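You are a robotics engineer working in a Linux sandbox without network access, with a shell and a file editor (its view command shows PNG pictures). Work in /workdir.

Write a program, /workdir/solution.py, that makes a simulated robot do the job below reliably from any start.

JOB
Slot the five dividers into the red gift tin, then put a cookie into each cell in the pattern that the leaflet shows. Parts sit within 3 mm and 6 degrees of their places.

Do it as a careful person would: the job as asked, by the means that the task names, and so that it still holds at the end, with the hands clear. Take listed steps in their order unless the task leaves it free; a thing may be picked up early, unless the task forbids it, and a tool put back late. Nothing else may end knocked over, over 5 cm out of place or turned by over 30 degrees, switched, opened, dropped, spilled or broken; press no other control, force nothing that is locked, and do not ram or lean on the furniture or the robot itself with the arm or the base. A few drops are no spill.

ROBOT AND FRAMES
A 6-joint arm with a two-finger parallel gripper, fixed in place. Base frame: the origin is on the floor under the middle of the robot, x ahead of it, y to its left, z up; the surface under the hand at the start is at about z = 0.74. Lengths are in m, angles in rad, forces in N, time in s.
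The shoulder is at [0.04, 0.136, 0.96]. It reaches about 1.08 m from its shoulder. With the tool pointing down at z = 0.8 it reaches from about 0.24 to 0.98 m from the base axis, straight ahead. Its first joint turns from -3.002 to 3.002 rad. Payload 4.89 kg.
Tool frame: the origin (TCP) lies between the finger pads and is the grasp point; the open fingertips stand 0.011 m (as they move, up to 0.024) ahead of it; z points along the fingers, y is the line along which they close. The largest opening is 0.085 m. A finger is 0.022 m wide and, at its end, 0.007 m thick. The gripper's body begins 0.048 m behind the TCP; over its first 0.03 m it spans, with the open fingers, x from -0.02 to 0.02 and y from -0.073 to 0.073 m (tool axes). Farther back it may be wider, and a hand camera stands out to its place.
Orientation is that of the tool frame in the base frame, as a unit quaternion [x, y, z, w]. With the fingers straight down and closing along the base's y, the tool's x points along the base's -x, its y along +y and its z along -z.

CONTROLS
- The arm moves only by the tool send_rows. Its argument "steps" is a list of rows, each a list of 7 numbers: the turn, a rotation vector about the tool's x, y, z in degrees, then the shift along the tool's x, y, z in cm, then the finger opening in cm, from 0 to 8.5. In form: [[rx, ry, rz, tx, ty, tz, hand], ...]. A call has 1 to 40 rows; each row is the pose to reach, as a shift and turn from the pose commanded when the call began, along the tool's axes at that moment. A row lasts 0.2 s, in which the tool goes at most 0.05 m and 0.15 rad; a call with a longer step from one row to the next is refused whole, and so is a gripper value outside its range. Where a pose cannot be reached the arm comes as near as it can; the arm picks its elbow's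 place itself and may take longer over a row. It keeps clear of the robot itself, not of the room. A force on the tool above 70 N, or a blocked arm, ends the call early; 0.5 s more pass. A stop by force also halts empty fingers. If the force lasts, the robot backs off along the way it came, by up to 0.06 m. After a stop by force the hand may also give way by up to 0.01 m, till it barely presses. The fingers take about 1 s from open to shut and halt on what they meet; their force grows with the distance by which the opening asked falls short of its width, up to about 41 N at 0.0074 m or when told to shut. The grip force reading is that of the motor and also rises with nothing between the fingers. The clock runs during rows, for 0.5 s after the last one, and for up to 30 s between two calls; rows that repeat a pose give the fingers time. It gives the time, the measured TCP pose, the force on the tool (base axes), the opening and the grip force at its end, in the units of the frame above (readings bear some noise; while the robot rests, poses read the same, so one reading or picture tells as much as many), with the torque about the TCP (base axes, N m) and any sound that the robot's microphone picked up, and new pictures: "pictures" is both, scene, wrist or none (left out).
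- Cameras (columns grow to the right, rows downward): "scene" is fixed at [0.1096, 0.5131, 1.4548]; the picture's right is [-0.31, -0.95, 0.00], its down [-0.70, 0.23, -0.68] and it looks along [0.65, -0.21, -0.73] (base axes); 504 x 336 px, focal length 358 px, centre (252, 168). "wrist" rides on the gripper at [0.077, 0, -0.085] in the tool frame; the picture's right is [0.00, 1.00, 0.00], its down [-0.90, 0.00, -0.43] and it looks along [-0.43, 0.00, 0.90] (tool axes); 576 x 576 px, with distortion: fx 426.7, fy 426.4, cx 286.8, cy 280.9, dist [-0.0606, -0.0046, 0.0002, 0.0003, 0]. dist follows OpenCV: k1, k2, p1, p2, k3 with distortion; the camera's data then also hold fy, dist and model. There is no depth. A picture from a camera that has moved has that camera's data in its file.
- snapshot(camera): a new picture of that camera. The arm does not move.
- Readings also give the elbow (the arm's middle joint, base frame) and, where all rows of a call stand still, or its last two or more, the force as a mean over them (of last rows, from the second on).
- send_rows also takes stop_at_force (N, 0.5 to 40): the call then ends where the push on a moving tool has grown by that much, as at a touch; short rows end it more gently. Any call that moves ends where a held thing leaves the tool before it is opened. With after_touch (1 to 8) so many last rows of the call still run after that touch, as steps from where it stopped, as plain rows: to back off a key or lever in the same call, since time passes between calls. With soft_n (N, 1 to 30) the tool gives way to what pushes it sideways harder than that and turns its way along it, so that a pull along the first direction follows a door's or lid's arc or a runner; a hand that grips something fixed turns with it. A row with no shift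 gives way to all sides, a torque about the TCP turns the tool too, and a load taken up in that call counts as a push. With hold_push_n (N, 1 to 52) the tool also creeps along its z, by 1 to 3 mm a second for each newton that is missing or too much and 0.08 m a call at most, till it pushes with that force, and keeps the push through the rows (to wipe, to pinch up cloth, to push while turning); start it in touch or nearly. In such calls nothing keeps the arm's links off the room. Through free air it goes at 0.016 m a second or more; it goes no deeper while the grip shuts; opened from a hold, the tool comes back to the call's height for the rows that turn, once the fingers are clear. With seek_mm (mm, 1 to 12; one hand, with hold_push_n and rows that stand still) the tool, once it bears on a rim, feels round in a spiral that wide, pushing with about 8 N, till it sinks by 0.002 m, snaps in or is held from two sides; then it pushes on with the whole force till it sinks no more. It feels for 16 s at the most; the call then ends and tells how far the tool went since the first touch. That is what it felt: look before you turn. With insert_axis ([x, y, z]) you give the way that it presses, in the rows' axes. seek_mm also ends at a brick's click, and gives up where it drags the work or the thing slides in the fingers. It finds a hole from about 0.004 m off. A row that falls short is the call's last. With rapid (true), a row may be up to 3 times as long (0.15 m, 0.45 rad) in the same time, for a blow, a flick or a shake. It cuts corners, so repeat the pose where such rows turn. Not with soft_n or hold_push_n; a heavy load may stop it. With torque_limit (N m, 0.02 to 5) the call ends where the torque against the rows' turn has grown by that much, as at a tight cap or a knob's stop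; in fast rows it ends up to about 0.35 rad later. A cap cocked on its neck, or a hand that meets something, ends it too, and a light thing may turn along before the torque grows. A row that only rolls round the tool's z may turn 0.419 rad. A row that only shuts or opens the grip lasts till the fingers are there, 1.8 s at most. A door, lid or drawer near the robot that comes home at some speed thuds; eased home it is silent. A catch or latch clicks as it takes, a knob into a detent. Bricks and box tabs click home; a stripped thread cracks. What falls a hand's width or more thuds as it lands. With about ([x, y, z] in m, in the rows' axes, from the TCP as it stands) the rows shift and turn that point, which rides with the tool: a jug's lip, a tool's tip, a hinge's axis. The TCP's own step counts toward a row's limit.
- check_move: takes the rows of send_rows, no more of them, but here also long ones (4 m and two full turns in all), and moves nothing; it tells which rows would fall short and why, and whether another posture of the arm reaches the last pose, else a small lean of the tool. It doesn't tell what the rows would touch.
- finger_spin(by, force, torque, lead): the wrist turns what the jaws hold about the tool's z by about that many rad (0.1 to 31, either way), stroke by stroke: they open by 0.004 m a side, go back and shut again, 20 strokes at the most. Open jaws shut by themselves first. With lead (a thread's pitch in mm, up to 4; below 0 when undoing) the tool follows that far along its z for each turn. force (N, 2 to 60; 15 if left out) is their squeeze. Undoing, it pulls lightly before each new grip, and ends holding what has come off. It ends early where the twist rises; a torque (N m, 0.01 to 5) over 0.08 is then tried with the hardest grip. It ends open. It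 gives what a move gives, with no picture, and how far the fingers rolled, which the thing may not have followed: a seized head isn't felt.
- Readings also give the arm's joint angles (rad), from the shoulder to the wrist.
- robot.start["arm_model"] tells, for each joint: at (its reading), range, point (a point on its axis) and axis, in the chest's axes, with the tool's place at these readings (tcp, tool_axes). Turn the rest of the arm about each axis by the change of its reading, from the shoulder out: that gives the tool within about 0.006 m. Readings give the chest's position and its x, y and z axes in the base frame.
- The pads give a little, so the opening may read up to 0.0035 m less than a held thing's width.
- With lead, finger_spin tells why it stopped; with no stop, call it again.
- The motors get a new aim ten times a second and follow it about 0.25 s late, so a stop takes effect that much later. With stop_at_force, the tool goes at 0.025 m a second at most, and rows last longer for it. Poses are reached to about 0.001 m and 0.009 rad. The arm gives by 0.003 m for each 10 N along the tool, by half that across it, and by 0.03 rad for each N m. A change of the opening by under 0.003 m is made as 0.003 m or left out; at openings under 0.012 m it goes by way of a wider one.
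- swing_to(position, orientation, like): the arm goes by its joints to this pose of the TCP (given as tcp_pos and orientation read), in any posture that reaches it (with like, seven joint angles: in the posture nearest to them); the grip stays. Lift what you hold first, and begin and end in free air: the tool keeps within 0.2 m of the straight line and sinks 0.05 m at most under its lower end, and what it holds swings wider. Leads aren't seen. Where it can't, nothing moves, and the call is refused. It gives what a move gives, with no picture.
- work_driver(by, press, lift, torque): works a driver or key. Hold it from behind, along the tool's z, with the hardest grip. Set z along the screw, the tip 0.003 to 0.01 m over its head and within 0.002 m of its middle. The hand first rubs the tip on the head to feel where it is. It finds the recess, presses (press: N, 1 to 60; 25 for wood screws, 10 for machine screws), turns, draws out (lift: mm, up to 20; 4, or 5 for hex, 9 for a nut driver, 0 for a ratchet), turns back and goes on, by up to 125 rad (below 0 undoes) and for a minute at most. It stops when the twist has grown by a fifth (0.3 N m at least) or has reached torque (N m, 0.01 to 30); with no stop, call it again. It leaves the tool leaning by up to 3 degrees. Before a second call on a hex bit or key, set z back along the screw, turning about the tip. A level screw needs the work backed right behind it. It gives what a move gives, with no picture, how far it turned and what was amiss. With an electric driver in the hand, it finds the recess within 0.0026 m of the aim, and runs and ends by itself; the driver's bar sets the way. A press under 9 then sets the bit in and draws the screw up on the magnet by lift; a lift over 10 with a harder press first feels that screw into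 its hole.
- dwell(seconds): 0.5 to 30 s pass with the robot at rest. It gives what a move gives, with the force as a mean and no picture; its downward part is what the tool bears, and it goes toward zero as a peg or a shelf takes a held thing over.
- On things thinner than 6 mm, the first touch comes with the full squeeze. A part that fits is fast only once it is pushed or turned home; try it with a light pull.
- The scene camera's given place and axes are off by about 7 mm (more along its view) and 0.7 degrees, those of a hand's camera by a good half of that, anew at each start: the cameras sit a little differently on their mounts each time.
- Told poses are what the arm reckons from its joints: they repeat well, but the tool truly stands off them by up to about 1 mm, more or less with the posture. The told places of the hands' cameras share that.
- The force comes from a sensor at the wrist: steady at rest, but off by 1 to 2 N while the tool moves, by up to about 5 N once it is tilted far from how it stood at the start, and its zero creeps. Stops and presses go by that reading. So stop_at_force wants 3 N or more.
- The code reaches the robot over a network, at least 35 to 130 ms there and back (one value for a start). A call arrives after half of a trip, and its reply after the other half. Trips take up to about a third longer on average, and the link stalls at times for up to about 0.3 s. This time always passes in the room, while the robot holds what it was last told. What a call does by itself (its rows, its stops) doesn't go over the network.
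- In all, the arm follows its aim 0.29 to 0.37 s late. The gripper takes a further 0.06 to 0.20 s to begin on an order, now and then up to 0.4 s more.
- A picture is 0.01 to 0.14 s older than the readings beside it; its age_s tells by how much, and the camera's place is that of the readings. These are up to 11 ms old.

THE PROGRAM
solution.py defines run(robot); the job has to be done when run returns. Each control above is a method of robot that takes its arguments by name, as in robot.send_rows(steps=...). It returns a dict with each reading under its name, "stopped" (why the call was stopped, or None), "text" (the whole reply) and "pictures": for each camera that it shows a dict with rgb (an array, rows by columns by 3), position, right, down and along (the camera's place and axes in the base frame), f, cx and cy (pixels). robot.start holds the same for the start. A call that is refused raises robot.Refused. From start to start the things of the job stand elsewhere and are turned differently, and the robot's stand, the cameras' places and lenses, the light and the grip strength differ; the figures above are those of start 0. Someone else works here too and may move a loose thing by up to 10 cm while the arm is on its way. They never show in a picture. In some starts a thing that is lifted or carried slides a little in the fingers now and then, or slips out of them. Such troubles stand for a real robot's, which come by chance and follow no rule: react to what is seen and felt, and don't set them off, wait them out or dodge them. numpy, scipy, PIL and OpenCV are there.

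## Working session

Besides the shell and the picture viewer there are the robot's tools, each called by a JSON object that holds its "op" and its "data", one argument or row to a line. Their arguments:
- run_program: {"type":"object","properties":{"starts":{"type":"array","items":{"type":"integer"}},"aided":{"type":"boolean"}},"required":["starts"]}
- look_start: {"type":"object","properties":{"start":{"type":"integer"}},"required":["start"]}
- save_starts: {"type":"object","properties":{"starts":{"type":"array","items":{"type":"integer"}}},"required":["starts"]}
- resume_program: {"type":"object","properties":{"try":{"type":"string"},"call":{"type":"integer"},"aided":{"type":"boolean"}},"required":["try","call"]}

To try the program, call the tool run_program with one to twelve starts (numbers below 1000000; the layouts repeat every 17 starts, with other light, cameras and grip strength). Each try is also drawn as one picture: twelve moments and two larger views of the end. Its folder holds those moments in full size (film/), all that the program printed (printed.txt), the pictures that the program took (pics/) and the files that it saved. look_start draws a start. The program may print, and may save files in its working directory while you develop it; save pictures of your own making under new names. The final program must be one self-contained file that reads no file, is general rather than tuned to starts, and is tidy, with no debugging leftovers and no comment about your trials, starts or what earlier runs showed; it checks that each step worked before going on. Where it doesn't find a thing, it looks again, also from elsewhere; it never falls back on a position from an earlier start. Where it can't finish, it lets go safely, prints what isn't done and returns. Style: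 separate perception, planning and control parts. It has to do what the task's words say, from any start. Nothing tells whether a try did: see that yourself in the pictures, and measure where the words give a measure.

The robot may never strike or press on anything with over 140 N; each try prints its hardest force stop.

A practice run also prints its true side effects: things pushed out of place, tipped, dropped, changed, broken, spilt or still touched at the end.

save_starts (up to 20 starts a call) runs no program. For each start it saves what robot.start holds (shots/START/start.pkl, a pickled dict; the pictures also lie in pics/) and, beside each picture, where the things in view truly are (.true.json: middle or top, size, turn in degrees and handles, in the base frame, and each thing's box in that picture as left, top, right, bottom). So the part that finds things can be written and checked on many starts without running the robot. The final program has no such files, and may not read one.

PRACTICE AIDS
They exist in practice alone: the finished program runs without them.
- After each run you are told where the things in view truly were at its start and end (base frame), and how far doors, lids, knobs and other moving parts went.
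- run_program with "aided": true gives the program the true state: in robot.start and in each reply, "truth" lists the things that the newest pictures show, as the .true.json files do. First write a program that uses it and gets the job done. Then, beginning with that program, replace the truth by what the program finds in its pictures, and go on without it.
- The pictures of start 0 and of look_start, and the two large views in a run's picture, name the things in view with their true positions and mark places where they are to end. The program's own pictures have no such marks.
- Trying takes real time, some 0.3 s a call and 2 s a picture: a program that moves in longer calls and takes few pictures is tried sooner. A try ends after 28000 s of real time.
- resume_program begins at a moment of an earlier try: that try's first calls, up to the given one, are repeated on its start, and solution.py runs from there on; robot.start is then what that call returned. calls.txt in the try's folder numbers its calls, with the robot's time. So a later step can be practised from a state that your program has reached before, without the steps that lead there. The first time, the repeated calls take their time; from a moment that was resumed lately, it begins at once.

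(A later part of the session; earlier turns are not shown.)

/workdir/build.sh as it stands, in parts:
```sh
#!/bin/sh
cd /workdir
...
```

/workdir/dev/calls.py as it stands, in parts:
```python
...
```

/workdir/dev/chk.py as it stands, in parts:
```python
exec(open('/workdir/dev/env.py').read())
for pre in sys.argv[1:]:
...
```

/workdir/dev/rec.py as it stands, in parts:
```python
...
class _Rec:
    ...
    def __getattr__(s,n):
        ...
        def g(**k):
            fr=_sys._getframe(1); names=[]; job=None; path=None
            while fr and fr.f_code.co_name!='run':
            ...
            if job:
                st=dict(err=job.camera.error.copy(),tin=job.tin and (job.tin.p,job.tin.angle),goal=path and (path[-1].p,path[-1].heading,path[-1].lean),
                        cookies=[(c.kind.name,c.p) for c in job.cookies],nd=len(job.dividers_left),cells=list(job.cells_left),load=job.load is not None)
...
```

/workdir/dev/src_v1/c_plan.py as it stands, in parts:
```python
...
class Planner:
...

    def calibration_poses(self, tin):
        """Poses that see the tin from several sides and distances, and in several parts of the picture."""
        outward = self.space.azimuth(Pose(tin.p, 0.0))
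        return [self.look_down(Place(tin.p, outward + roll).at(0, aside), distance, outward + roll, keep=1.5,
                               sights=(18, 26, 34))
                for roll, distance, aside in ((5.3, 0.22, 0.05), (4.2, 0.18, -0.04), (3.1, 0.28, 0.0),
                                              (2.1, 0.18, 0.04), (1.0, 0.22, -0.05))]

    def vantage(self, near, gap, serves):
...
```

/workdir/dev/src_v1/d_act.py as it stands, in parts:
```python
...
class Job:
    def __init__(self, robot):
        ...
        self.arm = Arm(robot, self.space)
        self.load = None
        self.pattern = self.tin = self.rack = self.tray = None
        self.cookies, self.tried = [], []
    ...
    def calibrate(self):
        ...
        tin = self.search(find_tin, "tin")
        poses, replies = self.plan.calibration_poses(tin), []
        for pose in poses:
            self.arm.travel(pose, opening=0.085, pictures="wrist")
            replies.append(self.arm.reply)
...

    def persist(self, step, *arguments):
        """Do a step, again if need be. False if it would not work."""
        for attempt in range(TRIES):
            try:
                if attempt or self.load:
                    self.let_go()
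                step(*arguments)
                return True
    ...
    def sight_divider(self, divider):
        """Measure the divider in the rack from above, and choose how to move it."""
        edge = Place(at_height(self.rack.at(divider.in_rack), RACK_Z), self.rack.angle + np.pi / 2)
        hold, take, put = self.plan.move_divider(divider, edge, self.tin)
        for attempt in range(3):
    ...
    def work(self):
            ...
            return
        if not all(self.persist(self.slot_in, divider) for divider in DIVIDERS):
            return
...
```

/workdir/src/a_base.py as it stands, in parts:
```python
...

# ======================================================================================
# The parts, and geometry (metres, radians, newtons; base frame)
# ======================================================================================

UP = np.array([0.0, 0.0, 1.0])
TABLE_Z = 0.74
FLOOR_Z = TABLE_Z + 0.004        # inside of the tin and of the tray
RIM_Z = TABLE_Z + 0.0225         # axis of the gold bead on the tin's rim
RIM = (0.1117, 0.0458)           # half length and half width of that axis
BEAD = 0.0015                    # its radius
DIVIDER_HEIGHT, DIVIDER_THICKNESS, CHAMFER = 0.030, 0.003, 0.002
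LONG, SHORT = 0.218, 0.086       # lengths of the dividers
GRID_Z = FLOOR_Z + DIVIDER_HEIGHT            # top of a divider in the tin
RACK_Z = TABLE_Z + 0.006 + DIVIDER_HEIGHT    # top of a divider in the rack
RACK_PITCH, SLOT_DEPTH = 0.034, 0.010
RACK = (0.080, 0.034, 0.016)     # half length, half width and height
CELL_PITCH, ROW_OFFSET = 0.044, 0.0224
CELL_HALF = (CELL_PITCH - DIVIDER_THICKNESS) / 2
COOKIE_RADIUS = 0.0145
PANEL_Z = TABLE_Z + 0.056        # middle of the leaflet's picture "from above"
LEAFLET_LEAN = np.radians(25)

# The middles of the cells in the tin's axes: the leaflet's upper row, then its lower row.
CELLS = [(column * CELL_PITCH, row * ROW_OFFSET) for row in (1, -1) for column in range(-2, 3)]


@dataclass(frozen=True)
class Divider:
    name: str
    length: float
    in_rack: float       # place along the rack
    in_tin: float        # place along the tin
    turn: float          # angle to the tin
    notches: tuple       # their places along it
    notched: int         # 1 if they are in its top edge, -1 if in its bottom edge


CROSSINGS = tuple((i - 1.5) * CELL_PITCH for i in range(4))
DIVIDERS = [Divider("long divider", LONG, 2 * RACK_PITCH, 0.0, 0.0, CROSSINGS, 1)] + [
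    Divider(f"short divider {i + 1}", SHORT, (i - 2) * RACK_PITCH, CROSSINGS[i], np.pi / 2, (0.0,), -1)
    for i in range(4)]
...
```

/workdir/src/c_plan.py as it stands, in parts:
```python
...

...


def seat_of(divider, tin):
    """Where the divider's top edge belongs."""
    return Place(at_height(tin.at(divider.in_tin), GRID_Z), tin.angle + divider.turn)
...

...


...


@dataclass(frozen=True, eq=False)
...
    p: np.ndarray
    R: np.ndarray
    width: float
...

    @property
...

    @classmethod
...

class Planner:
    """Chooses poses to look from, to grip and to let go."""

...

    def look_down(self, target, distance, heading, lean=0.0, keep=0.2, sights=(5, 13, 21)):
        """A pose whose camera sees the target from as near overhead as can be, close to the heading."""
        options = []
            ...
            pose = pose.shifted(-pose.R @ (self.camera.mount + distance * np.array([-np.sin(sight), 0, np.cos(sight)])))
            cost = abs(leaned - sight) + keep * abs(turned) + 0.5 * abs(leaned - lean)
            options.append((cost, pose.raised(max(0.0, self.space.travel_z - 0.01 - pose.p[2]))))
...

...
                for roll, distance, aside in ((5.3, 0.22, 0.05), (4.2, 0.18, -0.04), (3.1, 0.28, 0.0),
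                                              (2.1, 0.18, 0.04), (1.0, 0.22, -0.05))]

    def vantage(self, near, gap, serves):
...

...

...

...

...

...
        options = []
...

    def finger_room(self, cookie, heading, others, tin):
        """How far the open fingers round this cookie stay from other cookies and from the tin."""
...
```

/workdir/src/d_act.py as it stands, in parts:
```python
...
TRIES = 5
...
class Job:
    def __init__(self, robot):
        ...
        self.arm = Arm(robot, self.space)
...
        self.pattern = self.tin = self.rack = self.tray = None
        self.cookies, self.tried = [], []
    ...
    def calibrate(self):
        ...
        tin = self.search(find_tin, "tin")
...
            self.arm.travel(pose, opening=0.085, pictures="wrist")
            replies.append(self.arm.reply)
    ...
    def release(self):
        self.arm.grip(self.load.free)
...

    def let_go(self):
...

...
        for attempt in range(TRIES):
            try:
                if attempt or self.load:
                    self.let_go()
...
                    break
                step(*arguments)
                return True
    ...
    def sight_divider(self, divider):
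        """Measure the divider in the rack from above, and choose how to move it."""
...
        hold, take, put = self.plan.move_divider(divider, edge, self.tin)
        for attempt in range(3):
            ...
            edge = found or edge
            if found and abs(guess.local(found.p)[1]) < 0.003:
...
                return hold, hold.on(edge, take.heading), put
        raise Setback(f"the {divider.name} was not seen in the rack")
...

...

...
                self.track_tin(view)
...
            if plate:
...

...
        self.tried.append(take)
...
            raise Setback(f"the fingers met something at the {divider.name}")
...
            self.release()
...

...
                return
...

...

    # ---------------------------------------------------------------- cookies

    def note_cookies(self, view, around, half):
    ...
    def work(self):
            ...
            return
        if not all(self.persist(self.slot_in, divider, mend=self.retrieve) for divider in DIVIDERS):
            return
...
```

View /workdir/v/a.png

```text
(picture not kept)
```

```bash
cd /workdir && grep -c "class Block" src/a_base.py && python3 - <<'E'
def sub(f,a,b,n=1):
    s=open(f).read(); assert s.count(a)>=1,(f,a); assert n==0 or s.count(a)==n,(f,a,s.count(a)); open(f,'w').write(s.replace(a,b))
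A,B,C,D=('src/%s.py'%n for n in('a_base','b_see','c_plan','d_act'))

sub(B,'''# ======================================================================================
# Perception: the cookies and the leaflet
''','''# ======================================================================================
# Perception: a divider that has fallen
# ======================================================================================

class LooseGold:
    """What a picture says for and against there being gold at a point, apart from that of known things."""
    STEP = 0.0007

    def __init__(self, view, around, golden, plain):
        self.camera = view.camera
        grid = Place(at_height(around, TABLE_Z), 0.0).grid(0.22, self.STEP)
        self.corner = grid[0, 0]
        gold = np.clip((view.sample(view.gold + view.gold_on_wood, grid) - 0.55) / 0.15, -1, 1)
        known, other = (np.max([block.met_at(self.camera.position, grid, margin) for block in blocks], 0)
                        for blocks, margin in ((golden, 0.001), (plain, 0.0)))
        gold = np.where(known > other, np.minimum(gold, 0.1), gold)
        self.plane = np.float32(np.dstack([np.nan_to_num(gold) * self.camera.shows(grid), np.maximum(known, other)]))

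    def at(self, points):
        """From -1 to 1, for rows and columns of points; 0 for those that are hidden."""
        where = (self.camera.behind(points, TABLE_Z) - self.corner)[..., :2] / self.STEP
        gold, cover = cv2.split(cv2.remap(self.plane, np.float32(where.clip(-1e4, 1e4)), None, cv2.INTER_LINEAR))
        return gold * (points[..., 2] > cover - 0.001)


def plate_scores(golds, half, middles, axes):
    """For each of these poses of a plate, how much of its outline is filled with loose gold, in units of its face."""
    spots = np.array(list(product(np.linspace(-0.98, 0.98, 30), [0.0], np.linspace(-0.93, 0.93, 9)))) * half
    points = middles[:, None] + spots @ axes.transpose(0, 2, 1)
    score = -np.mean(points[..., 2] < TABLE_Z, 1)
    for gold in golds:
        sight = np.einsum("ni,nij->nj", middles - gold.camera.position, axes)
        size = abs(sight) @ (half[1] / half) / np.linalg.norm(sight, axis=1)
        score += size * gold.at(points).mean(1) / len(golds)
    return score


def fit_plate(golds, half, around):
    """The plate of this size that the pictures agree on best, found by breeding poses; None if there is none."""
    random = np.random.default_rng(0)
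    spots = Block(at_height(around, TABLE_Z + 0.06), np.eye(3), np.array([0.16, 0.16, 0.058])).points(0.005)
    votes = np.array([gold.at(spots.reshape(-1, 25, 3)).ravel() for gold in golds])
    spots = spots[(votes.min(0) > -0.5) & (votes.sum(0) > 1.5)]
    if len(spots) == 0:
        return None
    middles, axes = random.choice(spots, 4000), Rotation.random(4000, random_state=0).as_matrix()
    for spread in np.geomspace(1.0, 0.02, 40):
        scores = plate_scores(golds, half, middles, axes)
        best = np.tile(np.argsort(-scores)[:int(10 + 60 * spread)], 40)[:400]
        steps = spread * random.normal(size=(400, 6)) * random.random((400, 1))
        steps[0] = 0
        middles, axes = middles[best] + 0.02 * steps[:, :3], axes[best] @ turn(steps[:, 3:] * (0.7, 0.35, 0.35))
    return Block(middles[0], axes[0], half), scores.max()


def find_divider(views, divider, around, golden, plain):
    """The divider, however it lies near this point among the known blocks; None if it isn't seen."""
    golds = [LooseGold(view, around, golden, plain) for view in views]
    half = np.array([divider.length, DIVIDER_THICKNESS, DIVIDER_HEIGHT]) / 2
    plate, score = fit_plate(golds, half, around) or (None, 0)
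    print("score %.2f" % score, end=" ")
    if score < 0.05:
        return None

    def notched(plate):
        """How plainly the notches show if the plate lies this way up."""
        lines = np.array([[(notch + shift, 0, divider.notched * depth) for notch in divider.notches
                           for depth in np.linspace(0.002, 0.013, 8)] for shift in np.linspace(-0.006, 0.006, 13)])
        gold = sum(gold.at(plate.p + lines @ plate.R.T).mean(1) for gold in golds) / len(golds)
        return np.minimum(gold[:3].mean(), gold[-3:].mean()) - gold[3:-3].min() + 0.1 * plate.R[2, 2]

    print("notch", [round(notched(x), 2) for x in (plate, plate.turned([np.pi, 0, 0]))], end=" ")
    return max(plate, plate.turned([np.pi, 0, 0]), key=notched)


# ======================================================================================
# Perception: the cookies and the leaflet
''')

sub(C,'''def seat_of(divider, tin):
''','''def slot_of(divider, rack):
    """Where the divider's top edge is in the rack."""
    return Place(at_height(rack.at(divider.in_rack), RACK_Z), rack.angle + np.pi / 2)


def seat_of(divider, tin):
''')
sub(C,'''class Planner:
''','''def surroundings(tin, rack, moving, left):
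    """The blocks that have gold on them and the plain ones, while one of the dividers left is on its way."""
    rim = Place(at_height(tin.p, RIM_Z + BEAD), tin.angle)
    walls = [Block.under(rim.moved(0, 0, side * np.pi / 2).moved(RIM[side % 2] - BEAD, 0, 0),
                         2 * BEAD, RIM[1 - side % 2] + BEAD, rim.p[2] - TABLE_Z) for side in range(4)]
    dividers = [Block.of(divider, slot_of(divider, rack) if divider in left else seat_of(divider, tin))
                for divider in DIVIDERS if divider is not moving]
    floor = Block.under(Place(at_height(tin.p, FLOOR_Z), tin.angle), *RIM, FLOOR_Z - TABLE_Z)
    return walls + dividers, [floor, Block.under(Place(at_height(rack.p, TABLE_Z + RACK[2]), rack.angle), *RACK)]


def stands_in(slot, plate):
    """Whether a divider stands upright in the rack, with its top edge at this place."""
    along, across = slot.local(plate.p + np.outer([-1, 1], 0.04 * plate.R[:, 0]))
    low = plate.p[2] + plate.half[2] < RACK_Z + 0.004
    return low and plate.R[2, 2] > 0.96 and abs(across).max() < 0.004 and abs(along.mean()) < 0.008


@dataclass(frozen=True, eq=False)
class Pinch:
    """A grip on a divider that lies anyhow, by its faces or by its long edges: the tool in the divider's axes."""
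    p: np.ndarray
    R: np.ndarray
    width: float
    depth: float         # how far the fingertips reach over it

    @property
    def opening(self):
        return self.width + 0.012

    @classmethod
    def all_on(cls, divider):
        along, through, up = np.eye(3)
        places = [sign * u for sign in (-1, 1) for u in (0.01, 0.03, 0.05, 0.08) if u < divider.length / 2]
        for closing, width, inward, size, tips, depths in (
                (through, DIVIDER_THICKNESS, up, DIVIDER_HEIGHT, 0.024, (0.014, 0.008)),
                (up, DIVIDER_HEIGHT, through, DIVIDER_THICKNESS, 0.022, (0.008, 0.0025))):
            for u, depth, slant, side, way in product(places, depths, np.radians(np.arange(-45, 46, 15)), (-1, 1), (-1, 1)):
                y, z = way * closing, side * inward * np.cos(slant) + along * np.sin(slant)
                x = np.cross(y, z)
                corner = u * along + side * (depth - size / 2) * inward
                middle = corner - FINGER_HALF_WIDTH * np.sign(side * x @ inward) * x
                yield cls(middle - tips * z, np.column_stack([x, y, z]), width, depth)

    def on(self, plate):
        return Pose.of(plate.p + plate.R @ self.p, plate.R @ self.R)

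    def room(self, pose, points):
        """How far the open fingers, the knuckles and the camera stay from these points."""
        local = (points - pose.p) @ pose.R
        local[:, 1] = abs(local[:, 1])
        gap, tips = self.opening / 2, 0.023
        boxes = [((-0.011, gap, -0.02), (0.011, gap + 0.007, tips)),
                 ((-0.007, gap, -0.02), (0.007, gap + 0.013, tips - 0.006)),
                 ((-0.02, 0.0, -0.08), (0.02, gap + 0.04, -0.02)),
                 ((0.0, 0.0, -0.12), (0.10, 0.03, -0.06))]
        return min(np.maximum(low - local, local - high).max(1).min() for low, high in boxes)


class Planner:
''')
sub(C,'''    def calibration_poses(self, tin):
        """Poses that see the tin from several sides and distances, and in several parts of the picture."""
        outward = self.space.azimuth(Pose(tin.p, 0.0))
        return [self.look_down(Place(tin.p, outward + roll).at(0, aside), distance, outward + roll, keep=1.5,
                               sights=(18, 26, 34))
                for roll, distance, aside in ((5.3, 0.22, 0.05), (4.2, 0.18, -0.04), (3.1, 0.28, 0.0),
                                              (2.1, 0.18, 0.04), (1.0, 0.22, -0.05))]
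''','''    def poses_round(self, target, farther=0.0):
        """Poses that see the target from several sides and distances, and in several parts of the picture."""
        outward = self.space.azimuth(Pose(target, 0.0))
        return [self.look_down(Place(target, outward + roll).at(0, aside), distance + farther, outward + roll,
                               keep=1.5, sights=(18, 26, 34))
                for roll, distance, aside in ((5.3, 0.22, 0.05), (4.2, 0.18, -0.04), (3.1, 0.28, 0.0),
                                              (2.1, 0.18, 0.04), (1.0, 0.22, -0.05))]
''')
sub(C,'''    def finger_room(self''','''    def regrip(self, divider, plate, slot, blocks, tried):
        """A pinch on a loose divider, and the poses to take it and to leave it nearer to standing in its slot.

        Held by its faces, it can go straight in. Else it is stood on its end in the slot, where its faces
        are free; or, if there is no room for that grip, laid flat on the rack."""
        upright = Block.of(divider, slot)
        ways = [upright, upright.turned([0, 0, np.pi])]
        stages = [(0, way) for way in ways]
        stages += [(4, way.turned([0, side * np.pi / 2, 0]).resting_on(TABLE_Z + RACK[2] - SLOT_DEPTH))
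                   for way, side in product(ways, (-1, 1))]
        stages += [(12, way.turned([side * np.pi / 2, 0, 0]).resting_on(TABLE_Z + RACK[2] + 0.006))
                   for way, side in product(ways, (-1, 1))]
        pinches = list(Pinch.all_on(divider))
        points = np.vstack([block.points(0.003) for block in blocks])

        def feasible(pinch, plate):
            pose = pinch.on(plate)
            lowest = pose.p + 0.022 * pose.R[:, 2] - abs(pose.R[2]) @ (FINGER_HALF_WIDTH, pinch.opening / 2 + 0.007, 0)
            return (pose.R[2, 2] < -0.6 and lowest[2] > TABLE_Z - 0.001
                    and (pose.p + HAND @ pose.R.T)[:, 2].min() > TABLE_Z + 0.03
                    and self.space.allows(pose, pose.backed(0.05), pose.raised(0.04))
                    and pinch.room(pose, np.vstack([points, plate.points(0.003)])) > 0.0005)

        def finishes(plate):
            return any(feasible(pinch, plate) and any(feasible(pinch, way) for way in ways) for pinch in pinches)

        stages = [(cost, target) for cost, target in stages if cost != 4 or finishes(target)]
        options = []
        for pinch, (cost, target) in product(pinches, stages):
            take, put = pinch.on(plate), pinch.on(target)
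            again = sum(np.linalg.norm(take.p - pose.p) < 0.01 for pose in tried)
            cost += 3 * again + 2 + take.R[2, 2] + put.R[2, 2] + 10 * abs(pinch.p[0]) - 50 * pinch.depth
            options.append((cost, pinch, target))
        for _, pinch, target in sorted(options, key=lambda option: option[0]):
            if feasible(pinch, plate) and feasible(pinch, target):
                return pinch, pinch.on(plate), pinch.on(target)
        raise Setback(f"the {divider.name} lies where it can't be gripped")

    def finger_room(self''')

sub(D,'''        poses, replies = self.plan.calibration_poses(tin), []
        for pose in poses:
''','''        replies = []
        for pose in self.plan.poses_round(tin.p):
''')
sub(D,'''        self.arm.grip(self.load.free)
        self.load = None
''','''        self.arm.grip(self.load.free)
        self.load, self.released_at = None, self.arm.p
''')
sub(D,'''        self.load = None
        self.pattern =''','''        self.load, self.released_at = None, self.arm.p
        self.pattern =''')
sub(D,'''    def persist(self, step, *arguments):
        """Do a step, again if need be. False if it would not work."""
        for attempt in range(TRIES):
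            try:
                if attempt or self.load:
                    self.let_go()
''','''    def persist(self, step, *arguments, mend=None):
        """Do a step; again if need be, after mending what went wrong. False if it would not work."""
        for attempt in range(TRIES):
            try:
                if attempt or self.load:
                    self.let_go()
                if attempt and mend and not self.persist(mend, *arguments):
                    break
''')
sub(D,'''        edge = Place(at_height(self.rack.at(divider.in_rack), RACK_Z), self.rack.angle + np.pi / 2)
        hold, take, put''','''        self.space.travel_z = TRAVEL_Z
        edge = slot_of(divider, self.rack)
        hold, take, put''')
sub(D,'''            if found and abs(guess.local(found.p)[1]) < 0.003:
''','''            if found and abs(guess.local(found.p)[1]) < 0.003:
                self.rack = edge.moved(0, divider.in_rack, -np.pi / 2)
''')
sub(D,'''    # ---------------------------------------------------------------- cookies
''','''    # ---------------------------------------------------------------- a divider that has fallen

    def sight_loose(self, divider):
        """Find the divider, however it lies. Gives it, and the blocks round it."""
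        for around in (self.released_at, self.rack.p, self.tin.p, (self.rack.p + self.tin.p) / 2):
            views = [self.look(pose, opening=0.085) for pose in self.plan.poses_round(at_height(around, RIM_Z), 0.04)]
            for view in views:
                self.track_tin(view)
            golden, plain = surroundings(self.tin, self.rack, divider, self.dividers_left)
            plate = find_divider(views, divider, around, golden, plain)
            if plate:
                return plate, golden + plain
        raise Setback(f"the {divider.name} was not found")

    def pinch_up(self, divider, pinch, take):
        self.tried.append(take)
        self.arm.travel(take.backed(0.05), opening=pinch.opening)
        if self.arm.feel(take, 4) > 0.003:
            raise Setback(f"the fingers met something at the {divider.name}")
        if pinch.depth < DIVIDER_THICKNESS:
            self.arm.feel(take.raised(-0.003), 3, step=0.001)
            self.arm.move(self.arm.pose.raised(0.001))
        self.take(Load(take, 0.4 * pinch.width, pinch.opening, 4), pinch.width - 0.003, divider.name)
        if abs(self.arm.reply["opening"] - pinch.width) > 0.004:
            self.release()
            raise Setback(f"the {divider.name} lay askew in the fingers")
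        self.arm.move(take.raised(0.04), step=0.01)

    def feel_into_slot(self, divider, put):
        """Lower the divider here and there across its slot, till it sinks in."""
        self.arm.travel(put.raised(SLOT_DEPTH + 0.015))
        for shift in sorted(np.arange(-6, 7) * 0.0006, key=abs):
            aim = put.shifted(shift * unit(self.rack.angle))
            self.arm.move(aim.raised(SLOT_DEPTH + 0.005), step=0.006)
            high = self.arm.feel(aim.raised(-0.008), 3, step=0.003) - 0.008
            print("%.1f" % (1000 * high), end=" ")
            if high < SLOT_DEPTH / 2:
                return
            self.arm.move(aim.raised(SLOT_DEPTH + 0.005), step=0.006)
        raise Setback(f"the {divider.name} would not go into the rack")

    def retrieve(self, divider):
        """See that the divider stands in the rack, and bring it back there if it doesn't."""
        self.space.travel_z = TABLE_Z + divider.length + 0.07
        for _ in range(4):
            plate, blocks = self.sight_loose(divider)
            slot = slot_of(divider, self.rack)
            print(np.round(plate.p * 1000, 1), np.round(plate.R[2], 2))
            if stands_in(slot, plate):
                return
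            pinch, take, put = self.plan.regrip(divider, plate, slot, blocks, self.tried)
            print("pinch", pinch.width, pinch.depth, *(np.degrees([x.heading, x.lean, x.cant]).round() for x in (take, put)))
            self.pinch_up(divider, pinch, take)
            self.feel_into_slot(divider, put)
            self.release()
            self.arm.rise()
        raise Setback(f"the {divider.name} is not back in the rack")

    # ---------------------------------------------------------------- cookies
''')
sub(D,'''all(self.persist(self.slot_in, divider) for divider''','''all(self.persist(self.slot_in, divider, mend=self.retrieve) for divider''')
E
./build.sh dev; python3 dev/calls.py 029_start19 8 32 | cut -c1-150
```

```text
1
8 calibrate/travel/move p [739.8 343.9 841.4] goal (array([739.9, 343.7, 841.5]), 141, 14) op 85.1 F [ 0.   0.  -0.6] n 11 
9 calibrate/travel/move p [773.1 352.3 880.7] goal (array([773.8, 352.4, 881.4]), 78, 14) op 85.1 F [0.7 0.4 0.7] n 12 
10 locate_rack/look/travel/move p [902.7 176.  950.1] goal (array([902.9, 176.2, 950.1]), 44, 5) op 85.1 F [0.8 0.6 0.3] n 10 
11 slot_in/sight_divider/look/travel/move p [971.9 149.5 837.9] goal (array([972.2, 150.1, 837.9]), 225, -14) op 20.5 F [0.8 0.4 0.7] n 28 
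12 slot_in/grip_divider/travel/move p [1000.8  178.2  810. ] goal (array([1001.1,  178.1,  809.9]), 225, -14) op 20.5 F [0.9 0.9 0.9] n 5 
13 slot_in/grip_divider/feel p [1001.1  177.7  787.9] goal (array([1001.1,  178.1,  787.9]), 225, -14) op 20.5 F [1.1 0.5 1.5] n 5 
14 slot_in/grip_divider/take/grip p [1001.1  177.7  787.8] goal None op 2.3 F [0.8 0.8 1. ] n 3 
15 slot_in/move p [1001.1  177.7  818.2] goal (array([1001.1,  178.1,  817.9]), 225, -14) op 2.3 F [1.2 0.6 0.5] n 5 
16 /approach_tin/sight_tin/look/travel/move p [704.9 372.6 847.6] goal (array([704.3, 372.8, 847.9]), 230, -14) op 2.3 F [1.4 0.5 0.4] n 14 
17 slot_in/approach_tin/travel/move p [730.4 403.1 839.4] goal (array([729.9, 403. , 839.9]), 230, -14) op 2.3 F [0.5 0.8 0. ] n 5 
18 slot_in/approach_tin/move p [730.6 403.  827.7] goal (array([729.9, 403. , 827.9]), 230, -14) op 2.3 F [0.2 0.2 1.1] n 3 
19 slot_in/feel p [730.2 402.9 785.5] goal (array([729.8, 403.1, 775.9]), 230, -14) op 2.3 F [1.1 0.4 1.7] n 11 stopped in row 11: the force on the to
20 slot_in/release/grip p [730.3 403.  785.1] goal None op 13.9 F [0.7 0.5 0.7] n 3 
21 slot_in/in_line/look/travel/move p [729.7 402.9 845.9] goal (array([729.8, 403.1, 845.9]), 230, -14) op 20.1 F [1.1 0.8 1. ] n 5 
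22 slot_in/sight_divider/look/travel/move p [893.7 264.6 837.1] goal (array([894. , 264.4, 836. ]), 45, 0) op 20.1 F [0.5 0.3 0.8] n 28 
23 slot_in/grip_divider/travel/move p [894.4 263.4 808.2] goal (array([894.1, 263.3, 808. ]), 45, 0) op 20.1 F [-0.1  0.1  0.3] n 4 
24 slot_in/grip_divider/feel p [893.7 262.9 786.3] goal (array([894.1, 263.3, 786. ]), 45, 0) op 20.1 F [0.4 0.2 1.1] n 5 
25 slot_in/grip_divider/take/grip p [894.6 263.4 786.5] goal None op 2.3 F [0.2 0.2 1.4] n 3 
26 slot_in/move p [894.2 263.3 816.3] goal (array([894.1, 263.3, 816. ]), 45, 0) op 2.3 F [ 0.5 -0.1 -0.1] n 5 
27 /approach_tin/sight_tin/look/travel/move p [706.8 344.8 846. ] goal (array([706.7, 344.9, 846. ]), 140, 0) op 2.3 F [0.9 0.1 0.5] n 16 
28 slot_in/approach_tin/travel/move p [706.6 343.4 838.1] goal (array([706.3, 343.5, 838. ]), 140, 0) op 2.3 F [0.1 0.4 0.4] n 4 
29 slot_in/approach_tin/move p [706.7 343.6 825.8] goal (array([706.3, 343.5, 826. ]), 140, 0) op 2.3 F [0.5 0.4 0.4] n 4 
30 slot_in/feel p [706.4 343.3 784.3] goal (array([706.4, 343.7, 774. ]), 140, 0) op 2.3 F [0.8 0.4 1.5] n 11 stopped in row 11: the force on the tool
31 slot_in/release/grip p [706.4 343.3 784.4] goal None op 13.9 F [0.5 0.5 0.6] n 3 
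32 slot_in/in_line/look/travel/move p [706.3 344.2 843.7] goal (array([706.4, 343.7, 844. ]), 140, 0) op 20.1 F [ 0.6 -0.1  0.4] n 5 
```

```bash
cd /workdir && cat > dev/fall.py <<'E'

# practice only: let each divider fall once on its way
_rng=None; _done=set()
_approach=Job.approach_tin
def _fall(self,goal,hover):
    global _rng
    if _rng is None: _rng=np.random.default_rng(int(abs(self.robot.start['tcp_pos'][0])*1e4)+SEED)
    d=self.dividers_left[0]
    if d.name not in _done and DIVIDERS.index(d) in WHICH:
        _done.add(d.name)
        path=self.space.route(self.arm.pose,goal().raised(hover))[:-1]; k=int(np.clip(_rng.uniform(*SPAN)*len(path),1,len(path)-1))
        path=path+path[-1:]*3
        self.arm.move(*path[:k]); self.arm.opening=0.02
        try: self.arm.move(*path[k:k+3])
        except Setback: pass
        self.arm.grip(0.02); self.load=None; self.released_at=self.arm.p
        raise Setback('practice fall of '+d.name)
    return _approach(self,goal,hover)
Job.approach_tin=_fall
_sl=Job.sight_loose
def _sl2(self,d):
    plate,b=_sl(self,d)
    T=[t for t in self.arm.reply.get('truth',[]) if 'divider' in t['name']]
    if T:
        t=min(T,key=lambda t:np.linalg.norm(np.array(t['centre'])-plate.p)); print('err',np.round(1000*(plate.p-t['centre'])),'z',t['foot_top_z'],'tilt',t['tilt'],end=' ')
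    return plate,b
Job.sight_loose=_sl2
def _work(self):
    if all(self.persist(step) for step in (self.survey, self.calibrate, self.locate_rack)):
        all(self.persist(self.slot_in, divider, mend=self.retrieve) for divider in DIVIDERS[:max(WHICH)+1])
    self.cells_left=[]
Job.work=_work
E
cat > dev/mkfall.sh <<'E'
cd /workdir; cat src/a_base.py src/b_see.py src/c_plan.py src/d_act.py > solution.py; echo "$1" >> solution.py; cat dev/fall.py dev/rec.py >> solution.py; python3 -m py_compile solution.py
E
sh dev/mkfall.sh "SEED=0; WHICH=(1,2,3,4); SPAN=(0.25,0.6)"
python3 - <<'E'
exec(open('/workdir/dev/env.py').read())
import time
L=load('runs/029_start19'); st=full(L[0][2]); sp=Space(st); sp.leaflet=find_leaflet(View(Camera.told(st['pictures']['scene']))).place
pl=Planner(sp,HandCamera(st)); tin=Place(np.array([0.734,0.407,RIM_Z]),np.radians(50)); rack=Place(np.array([0.957,0.229,0.76]),np.radians(-45))
for d in DIVIDERS[:3]:
  g,p=surroundings(tin,rack,d,DIVIDERS[DIVIDERS.index(d):])
  for yaw in (0,60,120):
    plate=Block.of(d,Place(np.array([0.80,0.25,0.8]),np.radians(yaw))).turned([np.pi/2,0,0]).resting_on(TABLE_Z)
    t=time.time()
    try:
        pinch,take,put=pl.regrip(d,plate,slot_of(d,rack),g+p,[]); print(d.name,yaw,pinch.width,pinch.depth,pinch.p.round(3),*(np.degrees([x.heading, x.lean, x.cant]).round() for x in (take, put)),'%.1fs'%(time.time()-t))
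    except Setback as s: print(s,time.time()-t)
E
```

```text
long divider 0 0.03 0.0025 [-0.049  0.024  0.   ] [180.  30.   0.] [45. 30.  0.] 3.4s
long divider 60 0.03 0.0025 [-0.049  0.024  0.   ] [-120.   30.    0.] [45. 30.  0.] 5.4s
long divider 120 0.03 0.0025 [-0.002  0.022  0.   ] [-60.  45.   0.] [135. -45.   0.] 3.3s
the short divider 1 lies where it can't be gripped 2.2572858333587646
the short divider 1 lies where it can't be gripped 3.776772975921631
short divider 1 120 0.03 0.0025 [-0.002  0.022  0.   ] [-60.  45.   0.] [135. -45.   0.] 1.8s
the short divider 2 lies where it can't be gripped 2.0789453983306885
the short divider 2 lies where it can't be gripped 3.756308078765869
short divider 2 120 0.03 0.0025 [-0.002  0.022  0.   ] [-60.  45.   0.] [135. -45.   0.] 1.6s
```

```bash
cd /workdir && python3 - <<'E'
s=open('src/c_plan.py').read()
a=s.index('    def regrip('); b=s.index('    def finger_room(')
s=s[:a]+'''    def pinches_on(self, plate, pinches, points):
        """Those of the pinches for which there is reach and room, on a divider that lies like this."""
        points = np.vstack([points, plate.points(0.003)])
        poses = {pinch: pinch.on(plate) for pinch in pinches if plate.R[2] @ pinch.R[:, 2] < -0.6}
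        return {pinch for pinch, pose in poses.items() if pinch.clears_table(pose)
                and self.space.allows(pose, pose.backed(0.05), pose.raised(0.04)) and pinch.room(pose, points) > 0.0005}

    def regrip(self, divider, plate, slot, blocks, tried):
        """A pinch on a loose divider, and the poses to take it and to leave it nearer to standing in its slot.

        Held by its faces, it can go straight in. Else it is stood on its end in the slot, where its faces
        are free; or, if there is no way to that, first laid flat on the rack."""
        aside = slot.moved(0, 0.006 if divider.length == SHORT else 0.0, 0)
        stages = [[Block.of(divider, place.moved(0, 0, way)).turned(side * np.pi / 2 * np.array(axis)).resting_on(z)
                   for way, side in product((0, np.pi), sides)]
                  for place, axis, sides, z in ((slot, (0, 0, 0), (1,), SLOT_Z), (slot, (0, 1, 0), (-1, 1), SLOT_Z),
                                                (aside, (1, 0, 0), (-1, 1), SLOT_Z + SLOT_DEPTH + 0.006))]
        pinches, points = list(Pinch.all_on(divider)), np.vstack([block.points(0.003) for block in blocks])
        here, onward, options = self.pinches_on(plate, pinches, points), set(pinches), []
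        for detour, targets in enumerate(stages):
            grips = [(target, self.pinches_on(target, pinches, points)) for target in targets]
            grips = [(target, there) for target, there in grips if there & onward]
            onward = set().union(*(there for _, there in grips))
            for (target, there), pinch in product(grips, pinches):
                if pinch in here and pinch in there:
                    take, put = pinch.on(plate), pinch.on(target)
                    again = sum(np.linalg.norm(take.p - pose.p) < 0.01 for pose in tried)
                    awkward = take.R[2, 2] + put.R[2, 2] + 10 * abs(pinch.p[0]) - 50 * pinch.depth
                    options.append((4 * detour + 3 * again + awkward, pinch, take, put))
        if not options:
            raise Setback(f"the {divider.name} lies where it can't be gripped")
        return min(options, key=lambda option: option[0])[1:]

'''+s[b:]
s=s.replace('''    def room(self, pose, points):''','''    def clears_table(self, pose):
        tips = pose.p[2] + 0.022 * pose.R[2, 2] - abs(pose.R[2, :2]) @ (FINGER_HALF_WIDTH, self.opening / 2 + 0.007)
        return tips > TABLE_Z - 0.001 and (pose.p + HAND @ pose.R.T)[:, 2].min() > TABLE_Z + 0.03

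    def room(self, pose, points):''')
open('src/c_plan.py','w').write(s)
s=open('src/a_base.py').read()
s=s.replace('''RACK_Z = TABLE_Z + 0.006 + DIVIDER_HEIGHT    # top of a divider in the rack
''','''SLOT_Z = TABLE_Z + 0.006                     # bottom of a slot in the rack
RACK_Z = SLOT_Z + DIVIDER_HEIGHT             # top of a divider in the rack
''')
open('src/a_base.py','w').write(s)
E
cat > dev/t_regrip.py <<'E'
exec(open('/workdir/dev/env.py').read())
import time
L=load('runs/029_start19'); st=full(L[0][2]); sp=Space(st); sp.leaflet=find_leaflet(View(Camera.told(st['pictures']['scene']))).place
pl=Planner(sp,HandCamera(st)); tin=Place(np.array([0.734,0.407,RIM_Z]),np.radians(50)); rack=Place(np.array([0.957,0.229,0.76]),np.radians(-45))
for d in DIVIDERS[:2]+DIVIDERS[4:]:
  g,p=surroundings(tin,rack,d,DIVIDERS[DIVIDERS.index(d):])
  for yaw in (0,60,120,240):
    plate=Block.of(d,Place(np.array([0.80,0.25,0.8]),np.radians(yaw))).turned([np.pi/2,0,0]).resting_on(TABLE_Z)
    t=time.time(); print(d.name,yaw,end=': ')
    try:
      for k in range(4):
        pinch,take,put=pl.regrip(d,plate,slot_of(d,rack),g+p,[]); print(pinch.width,pinch.depth,pinch.p[0].round(3),*(np.degrees([x.heading, x.lean, x.cant]).round() for x in (take, put)),end=' | ')
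        R=put.R@pinch.R.T; plate=Block(put.p-R@pinch.p,R,plate.half)
        if abs(R[2,1])>0.9: plate=plate.resting_on(0.756)
        if stands_in(slot_of(d,rack),plate): break
      print('%.1fs'%(time.time()-t))
    except Setback as s: print(s,time.time()-t)
E
python3 dev/t_regrip.py
```

```text
long divider 0: 0.03 0.0025 -0.049 [180.  30.   0.] [45. 30.  0.] | 0.03 0.008 0.088 [45. 45.  0.] [135. -45.   0.] | 0.003 0.014 -0.001 [-135.  -45.    0.] [45. 45. -0.] | 18.4s
long divider 60: 0.03 0.0025 -0.049 [-120.   30.    0.] [45. 30.  0.] | 0.03 0.008 0.088 [45. 45.  0.] [135. -45.   0.] | 0.003 0.014 -0.001 [-135.  -45.    0.] [45. 45. -0.] | 18.4s
long divider 120: 0.03 0.0025 -0.002 [-60.  45.   0.] [135. -45.   0.] | 0.003 0.014 -0.001 [-135.  -45.    0.] [45. 45. -0.] | 12.2s
long divider 240: 0.03 0.0025 -0.002 [60. 45.  0.] [135. -45.   0.] | 0.003 0.014 -0.001 [-135.  -45.    0.] [45. 45. -0.] | 12.4s
short divider 1 0: 0.03 0.0025 -0.01 [180.   0.   0.] [45.  0.  0.] | 0.03 0.0025 0.018 [45. 45.  0.] [135. -45.   0.] | 0.003 0.014 -0.001 [45. 45. -0.] [-135.  -45.   -0.] | 11.7s
short divider 1 60: 0.03 0.0025 -0.01 [-120.    0.    0.] [45.  0.  0.] | 0.03 0.0025 0.018 [45. 45.  0.] [135. -45.   0.] | 0.003 0.014 -0.001 [45. 45. -0.] [-135.  -45.   -0.] | 11.6s
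short divider 1 120: 0.03 0.0025 -0.002 [-60.  45.   0.] [135. -45.   0.] | 0.003 0.014 -0.001 [45. 45. -0.] [-135.  -45.   -0.] | 7.9s
short divider 1 240: 0.03 0.0025 -0.002 [60. 45.  0.] [135. -45.   0.] | 0.003 0.014 -0.001 [45. 45. -0.] [-135.  -45.   -0.] | 7.9s
short divider 4 0: 0.03 0.0025 0.005 [180.  15.   0.] [45. 15.  0.] | 0.03 0.0025 0.018 [45. 45.  0.] [135. -45.   0.] | 0.003 0.014 -0.001 [45. 45. -0.] [-135.  -45.   -0.] | 9.2s
short divider 4 60: 0.03 0.0025 0.005 [-120.   15.    0.] [45. 15.  0.] | 0.03 0.0025 0.018 [45. 45.  0.] [135. -45.   0.] | 0.003 0.014 -0.001 [45. 45. -0.] [-135.  -45.   -0.] | 9.7s
short divider 4 120: 0.03 0.0025 -0.002 [-60.  45.   0.] [135. -45.   0.] | 0.003 0.014 -0.001 [45. 45. -0.] [-135.  -45.   -0.] | 6.6s
short divider 4 240: 0.03 0.0025 -0.002 [60. 45.  0.] [135. -45.   0.] | 0.003 0.014 -0.001 [45. 45. -0.] [-135.  -45.   -0.] | 6.5s
```

```bash
cd /workdir && sh dev/mkfall.sh "SEED=0; WHICH=(1,2,3,4); SPAN=(0.25,0.6)"
```

```text
(no output)
```

{"op": "run_program", "data": {
  "starts": [2],
  "aided": true
}}

```text
start 2: the program ran to its end; ended at 359 s after 126 calls; force stops 0; side effects: none; picture: runs/030_start2/film.png
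truly, at the start (base frame, m): gift tin middle [0.734, 0.407, 0.752], turned -130.0 degrees; long divider middle [1.005, 0.181, 0.761], turned 45.0 degrees; short divider middle [0.909, 0.277, 0.761], turned 45.0 degrees; short divider middle [0.933, 0.253, 0.761], turned 45.0 degrees; short divider middle [0.957, 0.229, 0.761], turned 45.0 degrees; short divider middle [0.981, 0.205, 0.761], turned 45.0 degrees; pineapple tart middle [0.587, 0.576, 0.755], turned -115.0 degrees; pineapple tart middle [0.627, 0.532, 0.755], turned -146.0 degrees; pandan cookie middle [0.667, 0.647, 0.752], turned 51.0 degrees; pandan cookie middle [0.709, 0.602, 0.752], turned 6.0 degrees; chocolate cashew cookie middle [0.508, 0.504, 0.754], turned 104.0 degrees; chocolate cashew cookie middle [0.549, 0.46, 0.754], turned -162.0 degrees; strawberry cookie middle [0.627, 0.611, 0.752], turned 76.0 degrees; strawberry cookie middle [0.669, 0.567, 0.752], turned -129.0 degrees; snow cookie middle [0.548, 0.541, 0.754], turned 121.0 degrees; snow cookie middle [0.587, 0.493, 0.754], turned -11.0 degrees
truly, at the end (base frame, m): gift tin middle [0.733, 0.407, 0.752], turned -130.0 degrees; long divider middle [0.733, 0.407, 0.759], turned 50.0 degrees; short divider middle [0.919, 0.267, 0.757], turned -135.0 degrees; short divider middle [0.933, 0.253, 0.761], turned 45.0 degrees; short divider middle [0.957, 0.229, 0.761], turned 45.0 degrees; short divider middle [0.981, 0.205, 0.761], turned 45.0 degrees; pineapple tart middle [0.587, 0.576, 0.755], turned -115.0 degrees; pineapple tart middle [0.627, 0.532, 0.755], turned -146.0 degrees; pandan cookie middle [0.667, 0.647, 0.752], turned 51.0 degrees; pandan cookie middle [0.709, 0.602, 0.752], turned 6.0 degrees; chocolate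 cashew cookie middle [0.508, 0.504, 0.754], turned 104.0 degrees; chocolate cashew cookie middle [0.549, 0.46, 0.754], turned -162.0 degrees; strawberry cookie middle [0.627, 0.611, 0.752], turned 76.0 degrees; strawberry cookie middle [0.669, 0.567, 0.752], turned -129.0 degrees; snow cookie middle [0.548, 0.541, 0.754], turned 121.0 degrees; snow cookie middle [0.587, 0.493, 0.754], turned -11.0 degrees
Setback: practice fall of short divider 1
score 0.29 notch [np.float64(-0.09), np.float64(1.03)] err [0. 0. 2.] z [0.74, 0.77] tilt 0 [839.2 308.2 757.2] [ 0.   -0.03  1.  ]
pinch 0.003 0.014 [-105.    0.   -2.] [45.  0. -0.]
2.3 score 0.23 notch [np.float64(0.11), np.float64(-0.1)] err [-0.  0.  8.] z [0.746, 0.776] tilt 0 [908.5 277.  769. ] [0.   0.03 1.  ]
pinch 0.003 0.014 [45.  0.  2.] [45.  0. -0.]
8.3 7.7 8.2 8.3 8.0 8.1 8.4 8.4 9.7 8.5 11.6 9.2 8.9 Setback: the short divider 1 would not go into the rack
score 0.97 notch [np.float64(-0.0), np.float64(1.35)] err [-0.  1.  1.] z [0.756, 0.758] tilt 90 [918.7 267.7 757.9] [-0.02 -1.    0.02]
Setback: the short divider 1 lies where it can't be gripped
score 0.97 notch [np.float64(-0.0), np.float64(1.37)] err [-0.  1.  0.] z [0.756, 0.758] tilt 90 [918.7 267.8 757.3] [-0.02 -1.    0.03]
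Setback: the short divider 1 lies where it can't be gripped
score 0.97 notch [np.float64(-0.0), np.float64(1.38)] err [-0.  1.  1.] z [0.756, 0.758] tilt 90 [918.7 267.8 757.7] [-0.02 -1.    0.03]
Setback: the short divider 1 lies where it can't be gripped
score 0.97 notch [np.float64(1.41), np.float64(-0.0)] err [-0.  1.  1.] z [0.756, 0.758] tilt 90 [918.8 267.7 758.2] [0.01 1.   0.01]
Setback: the short divider 1 lies where it can't be gripped
Not done: short divider 1, short divider 2, short divider 3, short divider 4
```

```bash
cd /workdir && cat > dev/t_loose.py <<'E'
exec(open('/workdir/dev/env.py').read())
def groups(L):
    idx=[i for i,e in enumerate(L) if 'sight_loose' in e[3] and 'wrist' in (e[2].get('pictures') or {})]
    return [idx[k:k+5] for k in range(0,len(idx)-4,5)]
def setting(L,g):
    T=track(L); e=L[g[-1]]; tin=Place(*e[4]['tin']); nd=e[4]['nd']; left=DIVIDERS[5-nd:]
    T0=L[0][2]['truth']; lg=[t for t in T0 if t['name']=='long divider'][0]
    rack=Place(np.array(lg['centre']),np.radians(-45)).moved(-2*RACK_PITCH,0,0)
    if e[4].get('rack'): rack=Place(*e[4]['rack'])
    views=[viewof(L,L[i]) for i in g]; golden,plain=surroundings(tin,rack,left[0],left)
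    around=np.mean([v.camera.on_level(np.array([0,-0.0,1.0]),RIM_Z) for v in views],0)
    if e[4].get('around') is not None: around=e[4]['around']
    return views,left[0],around,golden,plain,[t for t in T[g[-1]] if 'divider' in t['name']]
def draw(v,plate,col):
    c=plate.p+np.array(list(product((-1,1),repeat=3)))*plate.half@plate.R.T; x=v.camera.pixels(c)
    return x
if __name__=='__main__':
    L=load('runs/'+sys.argv[1]); g=groups(L)[int(sys.argv[2])]; views,d,around,golden,plain,T=setting(L,g)
    plate=find_divider(views,d,around,golden,plain); print(plate and plate.p)
    c=plate.p if plate else around; ims=[];ev=[]
    for v in views:
        ims.append(crop(v,c,64,2)); G=LooseGold(v,around,golden,plain)
        x,y=v.camera.pixels(c); uu,vv=np.meshgrid(x+(np.arange(256)-128)/2,y+(np.arange(256)-128)/2); l=v.camera.lens
        s=cv2.undistortPoints(np.float32(np.stack([uu,vv],-1)).reshape(-1,1,2),np.array([[l['f'],0,l['cx']],[0,l['fy'],l['cy']],[0,0,1]]),np.array(l['dist'])).reshape(256,256,2)
        P=v.camera.on_level(np.dstack([s,np.ones((256,256))]),0.9); w=G.at(P); im=np.uint8(np.dstack([127+127*w]*3)).copy()
        if plate:
            k=(draw(v,plate,0)-(x,y))*2+128; cv2.polylines(im,[cv2.convexHull(np.int32(k))],True,(255,0,0),1)
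        ev.append(im)
    sheet(ims+ev,5,'v/a.png')
E
sed -i "s/st=dict(err=job.camera.error.copy(),/st=dict(rack=job.rack and (job.rack.p,job.rack.angle),around=around,err=job.camera.error.copy(),/; s/job=None; path=None/job=None; path=None; around=None/; s/^\(\s*\)if fr.f_code.co_name=='send': path=fr.f_locals\['path'\]/&\n\1if fr.f_code.co_name=='sight_loose': around=fr.f_locals['around']/" dev/rec.py; python3 dev/t_loose.py 030_start2 1
```

```text
score 0.23 notch [np.float64(-0.1), np.float64(0.1)] [0.9086 0.2772 0.7691]
```

View /workdir/v/a.png

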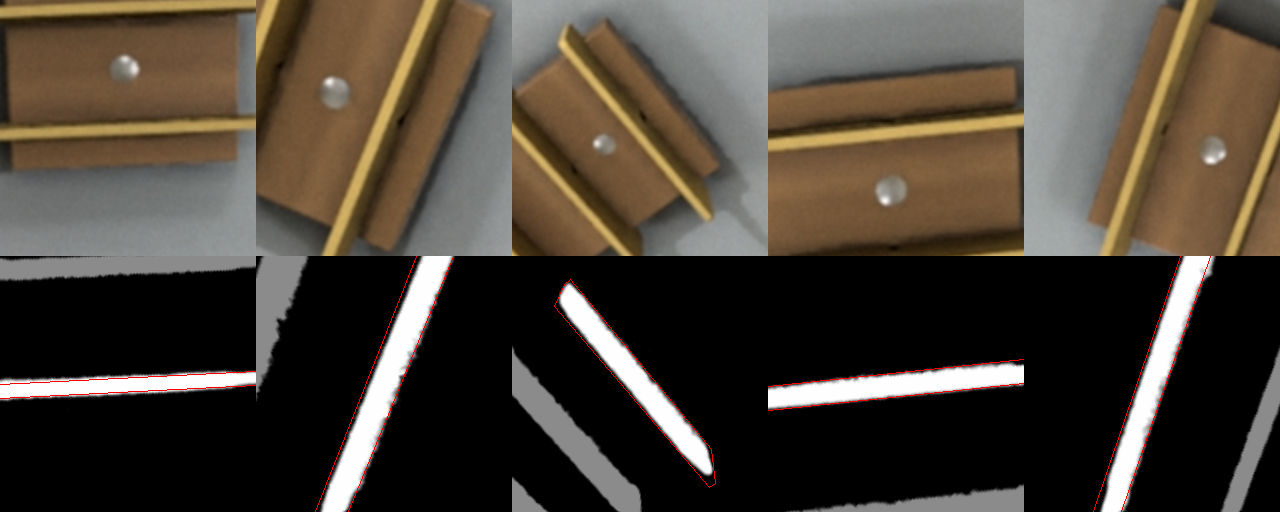

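```bash
cd /workdir && cat > dev/ed.py <<'E'
def sub(f,a,b,n=1):
    s=open(f).read(); assert s.count(a)>=1,(f,a); assert n==0 or s.count(a)==n,(f,a,s.count(a)); open(f,'w').write(s.replace(a,b))
A,B,C,D=('/workdir/src/%s.py'%n for n in('a_base','b_see','c_plan','d_act'))
E
python3 - <<'E'
exec(open('/workdir/dev/ed.py').read())
sub(C,'''keep=0.2, sights=(5, 13, 21)):
        """A pose whose camera sees the target from as near overhead as can be, close to the heading."""''','''keep=0.2, sights=(5, 13, 21), slant=0.0):
        """A pose, close to the heading, whose camera sees the target from overhead or at this slant."""''')
sub(C,'cost = abs(leaned - sight) +','cost = abs(sight - leaned - slant) +')
sub(C,'def poses_round(self, target, farther=0.0):','def poses_round(self, target, farther=0.0, slant=0.0):')
sub(C,'keep=1.5, sights=(18, 26, 34))','keep=1.5, sights=(18, 26, 34), slant=slant)')
sub(D,'''            views = [self.look(pose, opening=0.085) for pose in self.plan.poses_round(at_height(around, RIM_Z), 0.04)]
''','''            poses = self.plan.poses_round(at_height(around, RIM_Z), farther=0.04, slant=0.55)
            views = [self.look(pose, opening=0.085) for pose in poses]
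''')
sub(B,'''    spots = np.array(list(product(np.linspace(-0.98, 0.98, 30), [0.0], np.linspace(-0.93, 0.93, 9)))) * half
''','''    spots = np.array(list(product(np.linspace(-0.98, 0.98, 30), [0.0], np.linspace(-0.93, 0.93, 9)))) * half
    spots[:, 1] = np.resize([-half[1], half[1]], len(spots))
''')
sub(B,'[round(notched(x), 2) for','["%.2f" % notched(x) for')
E
sh dev/mkfall.sh "SEED=1; WHICH=(1,2,3,4); SPAN=(0.25,0.9)"
```

```text
(no output)
```

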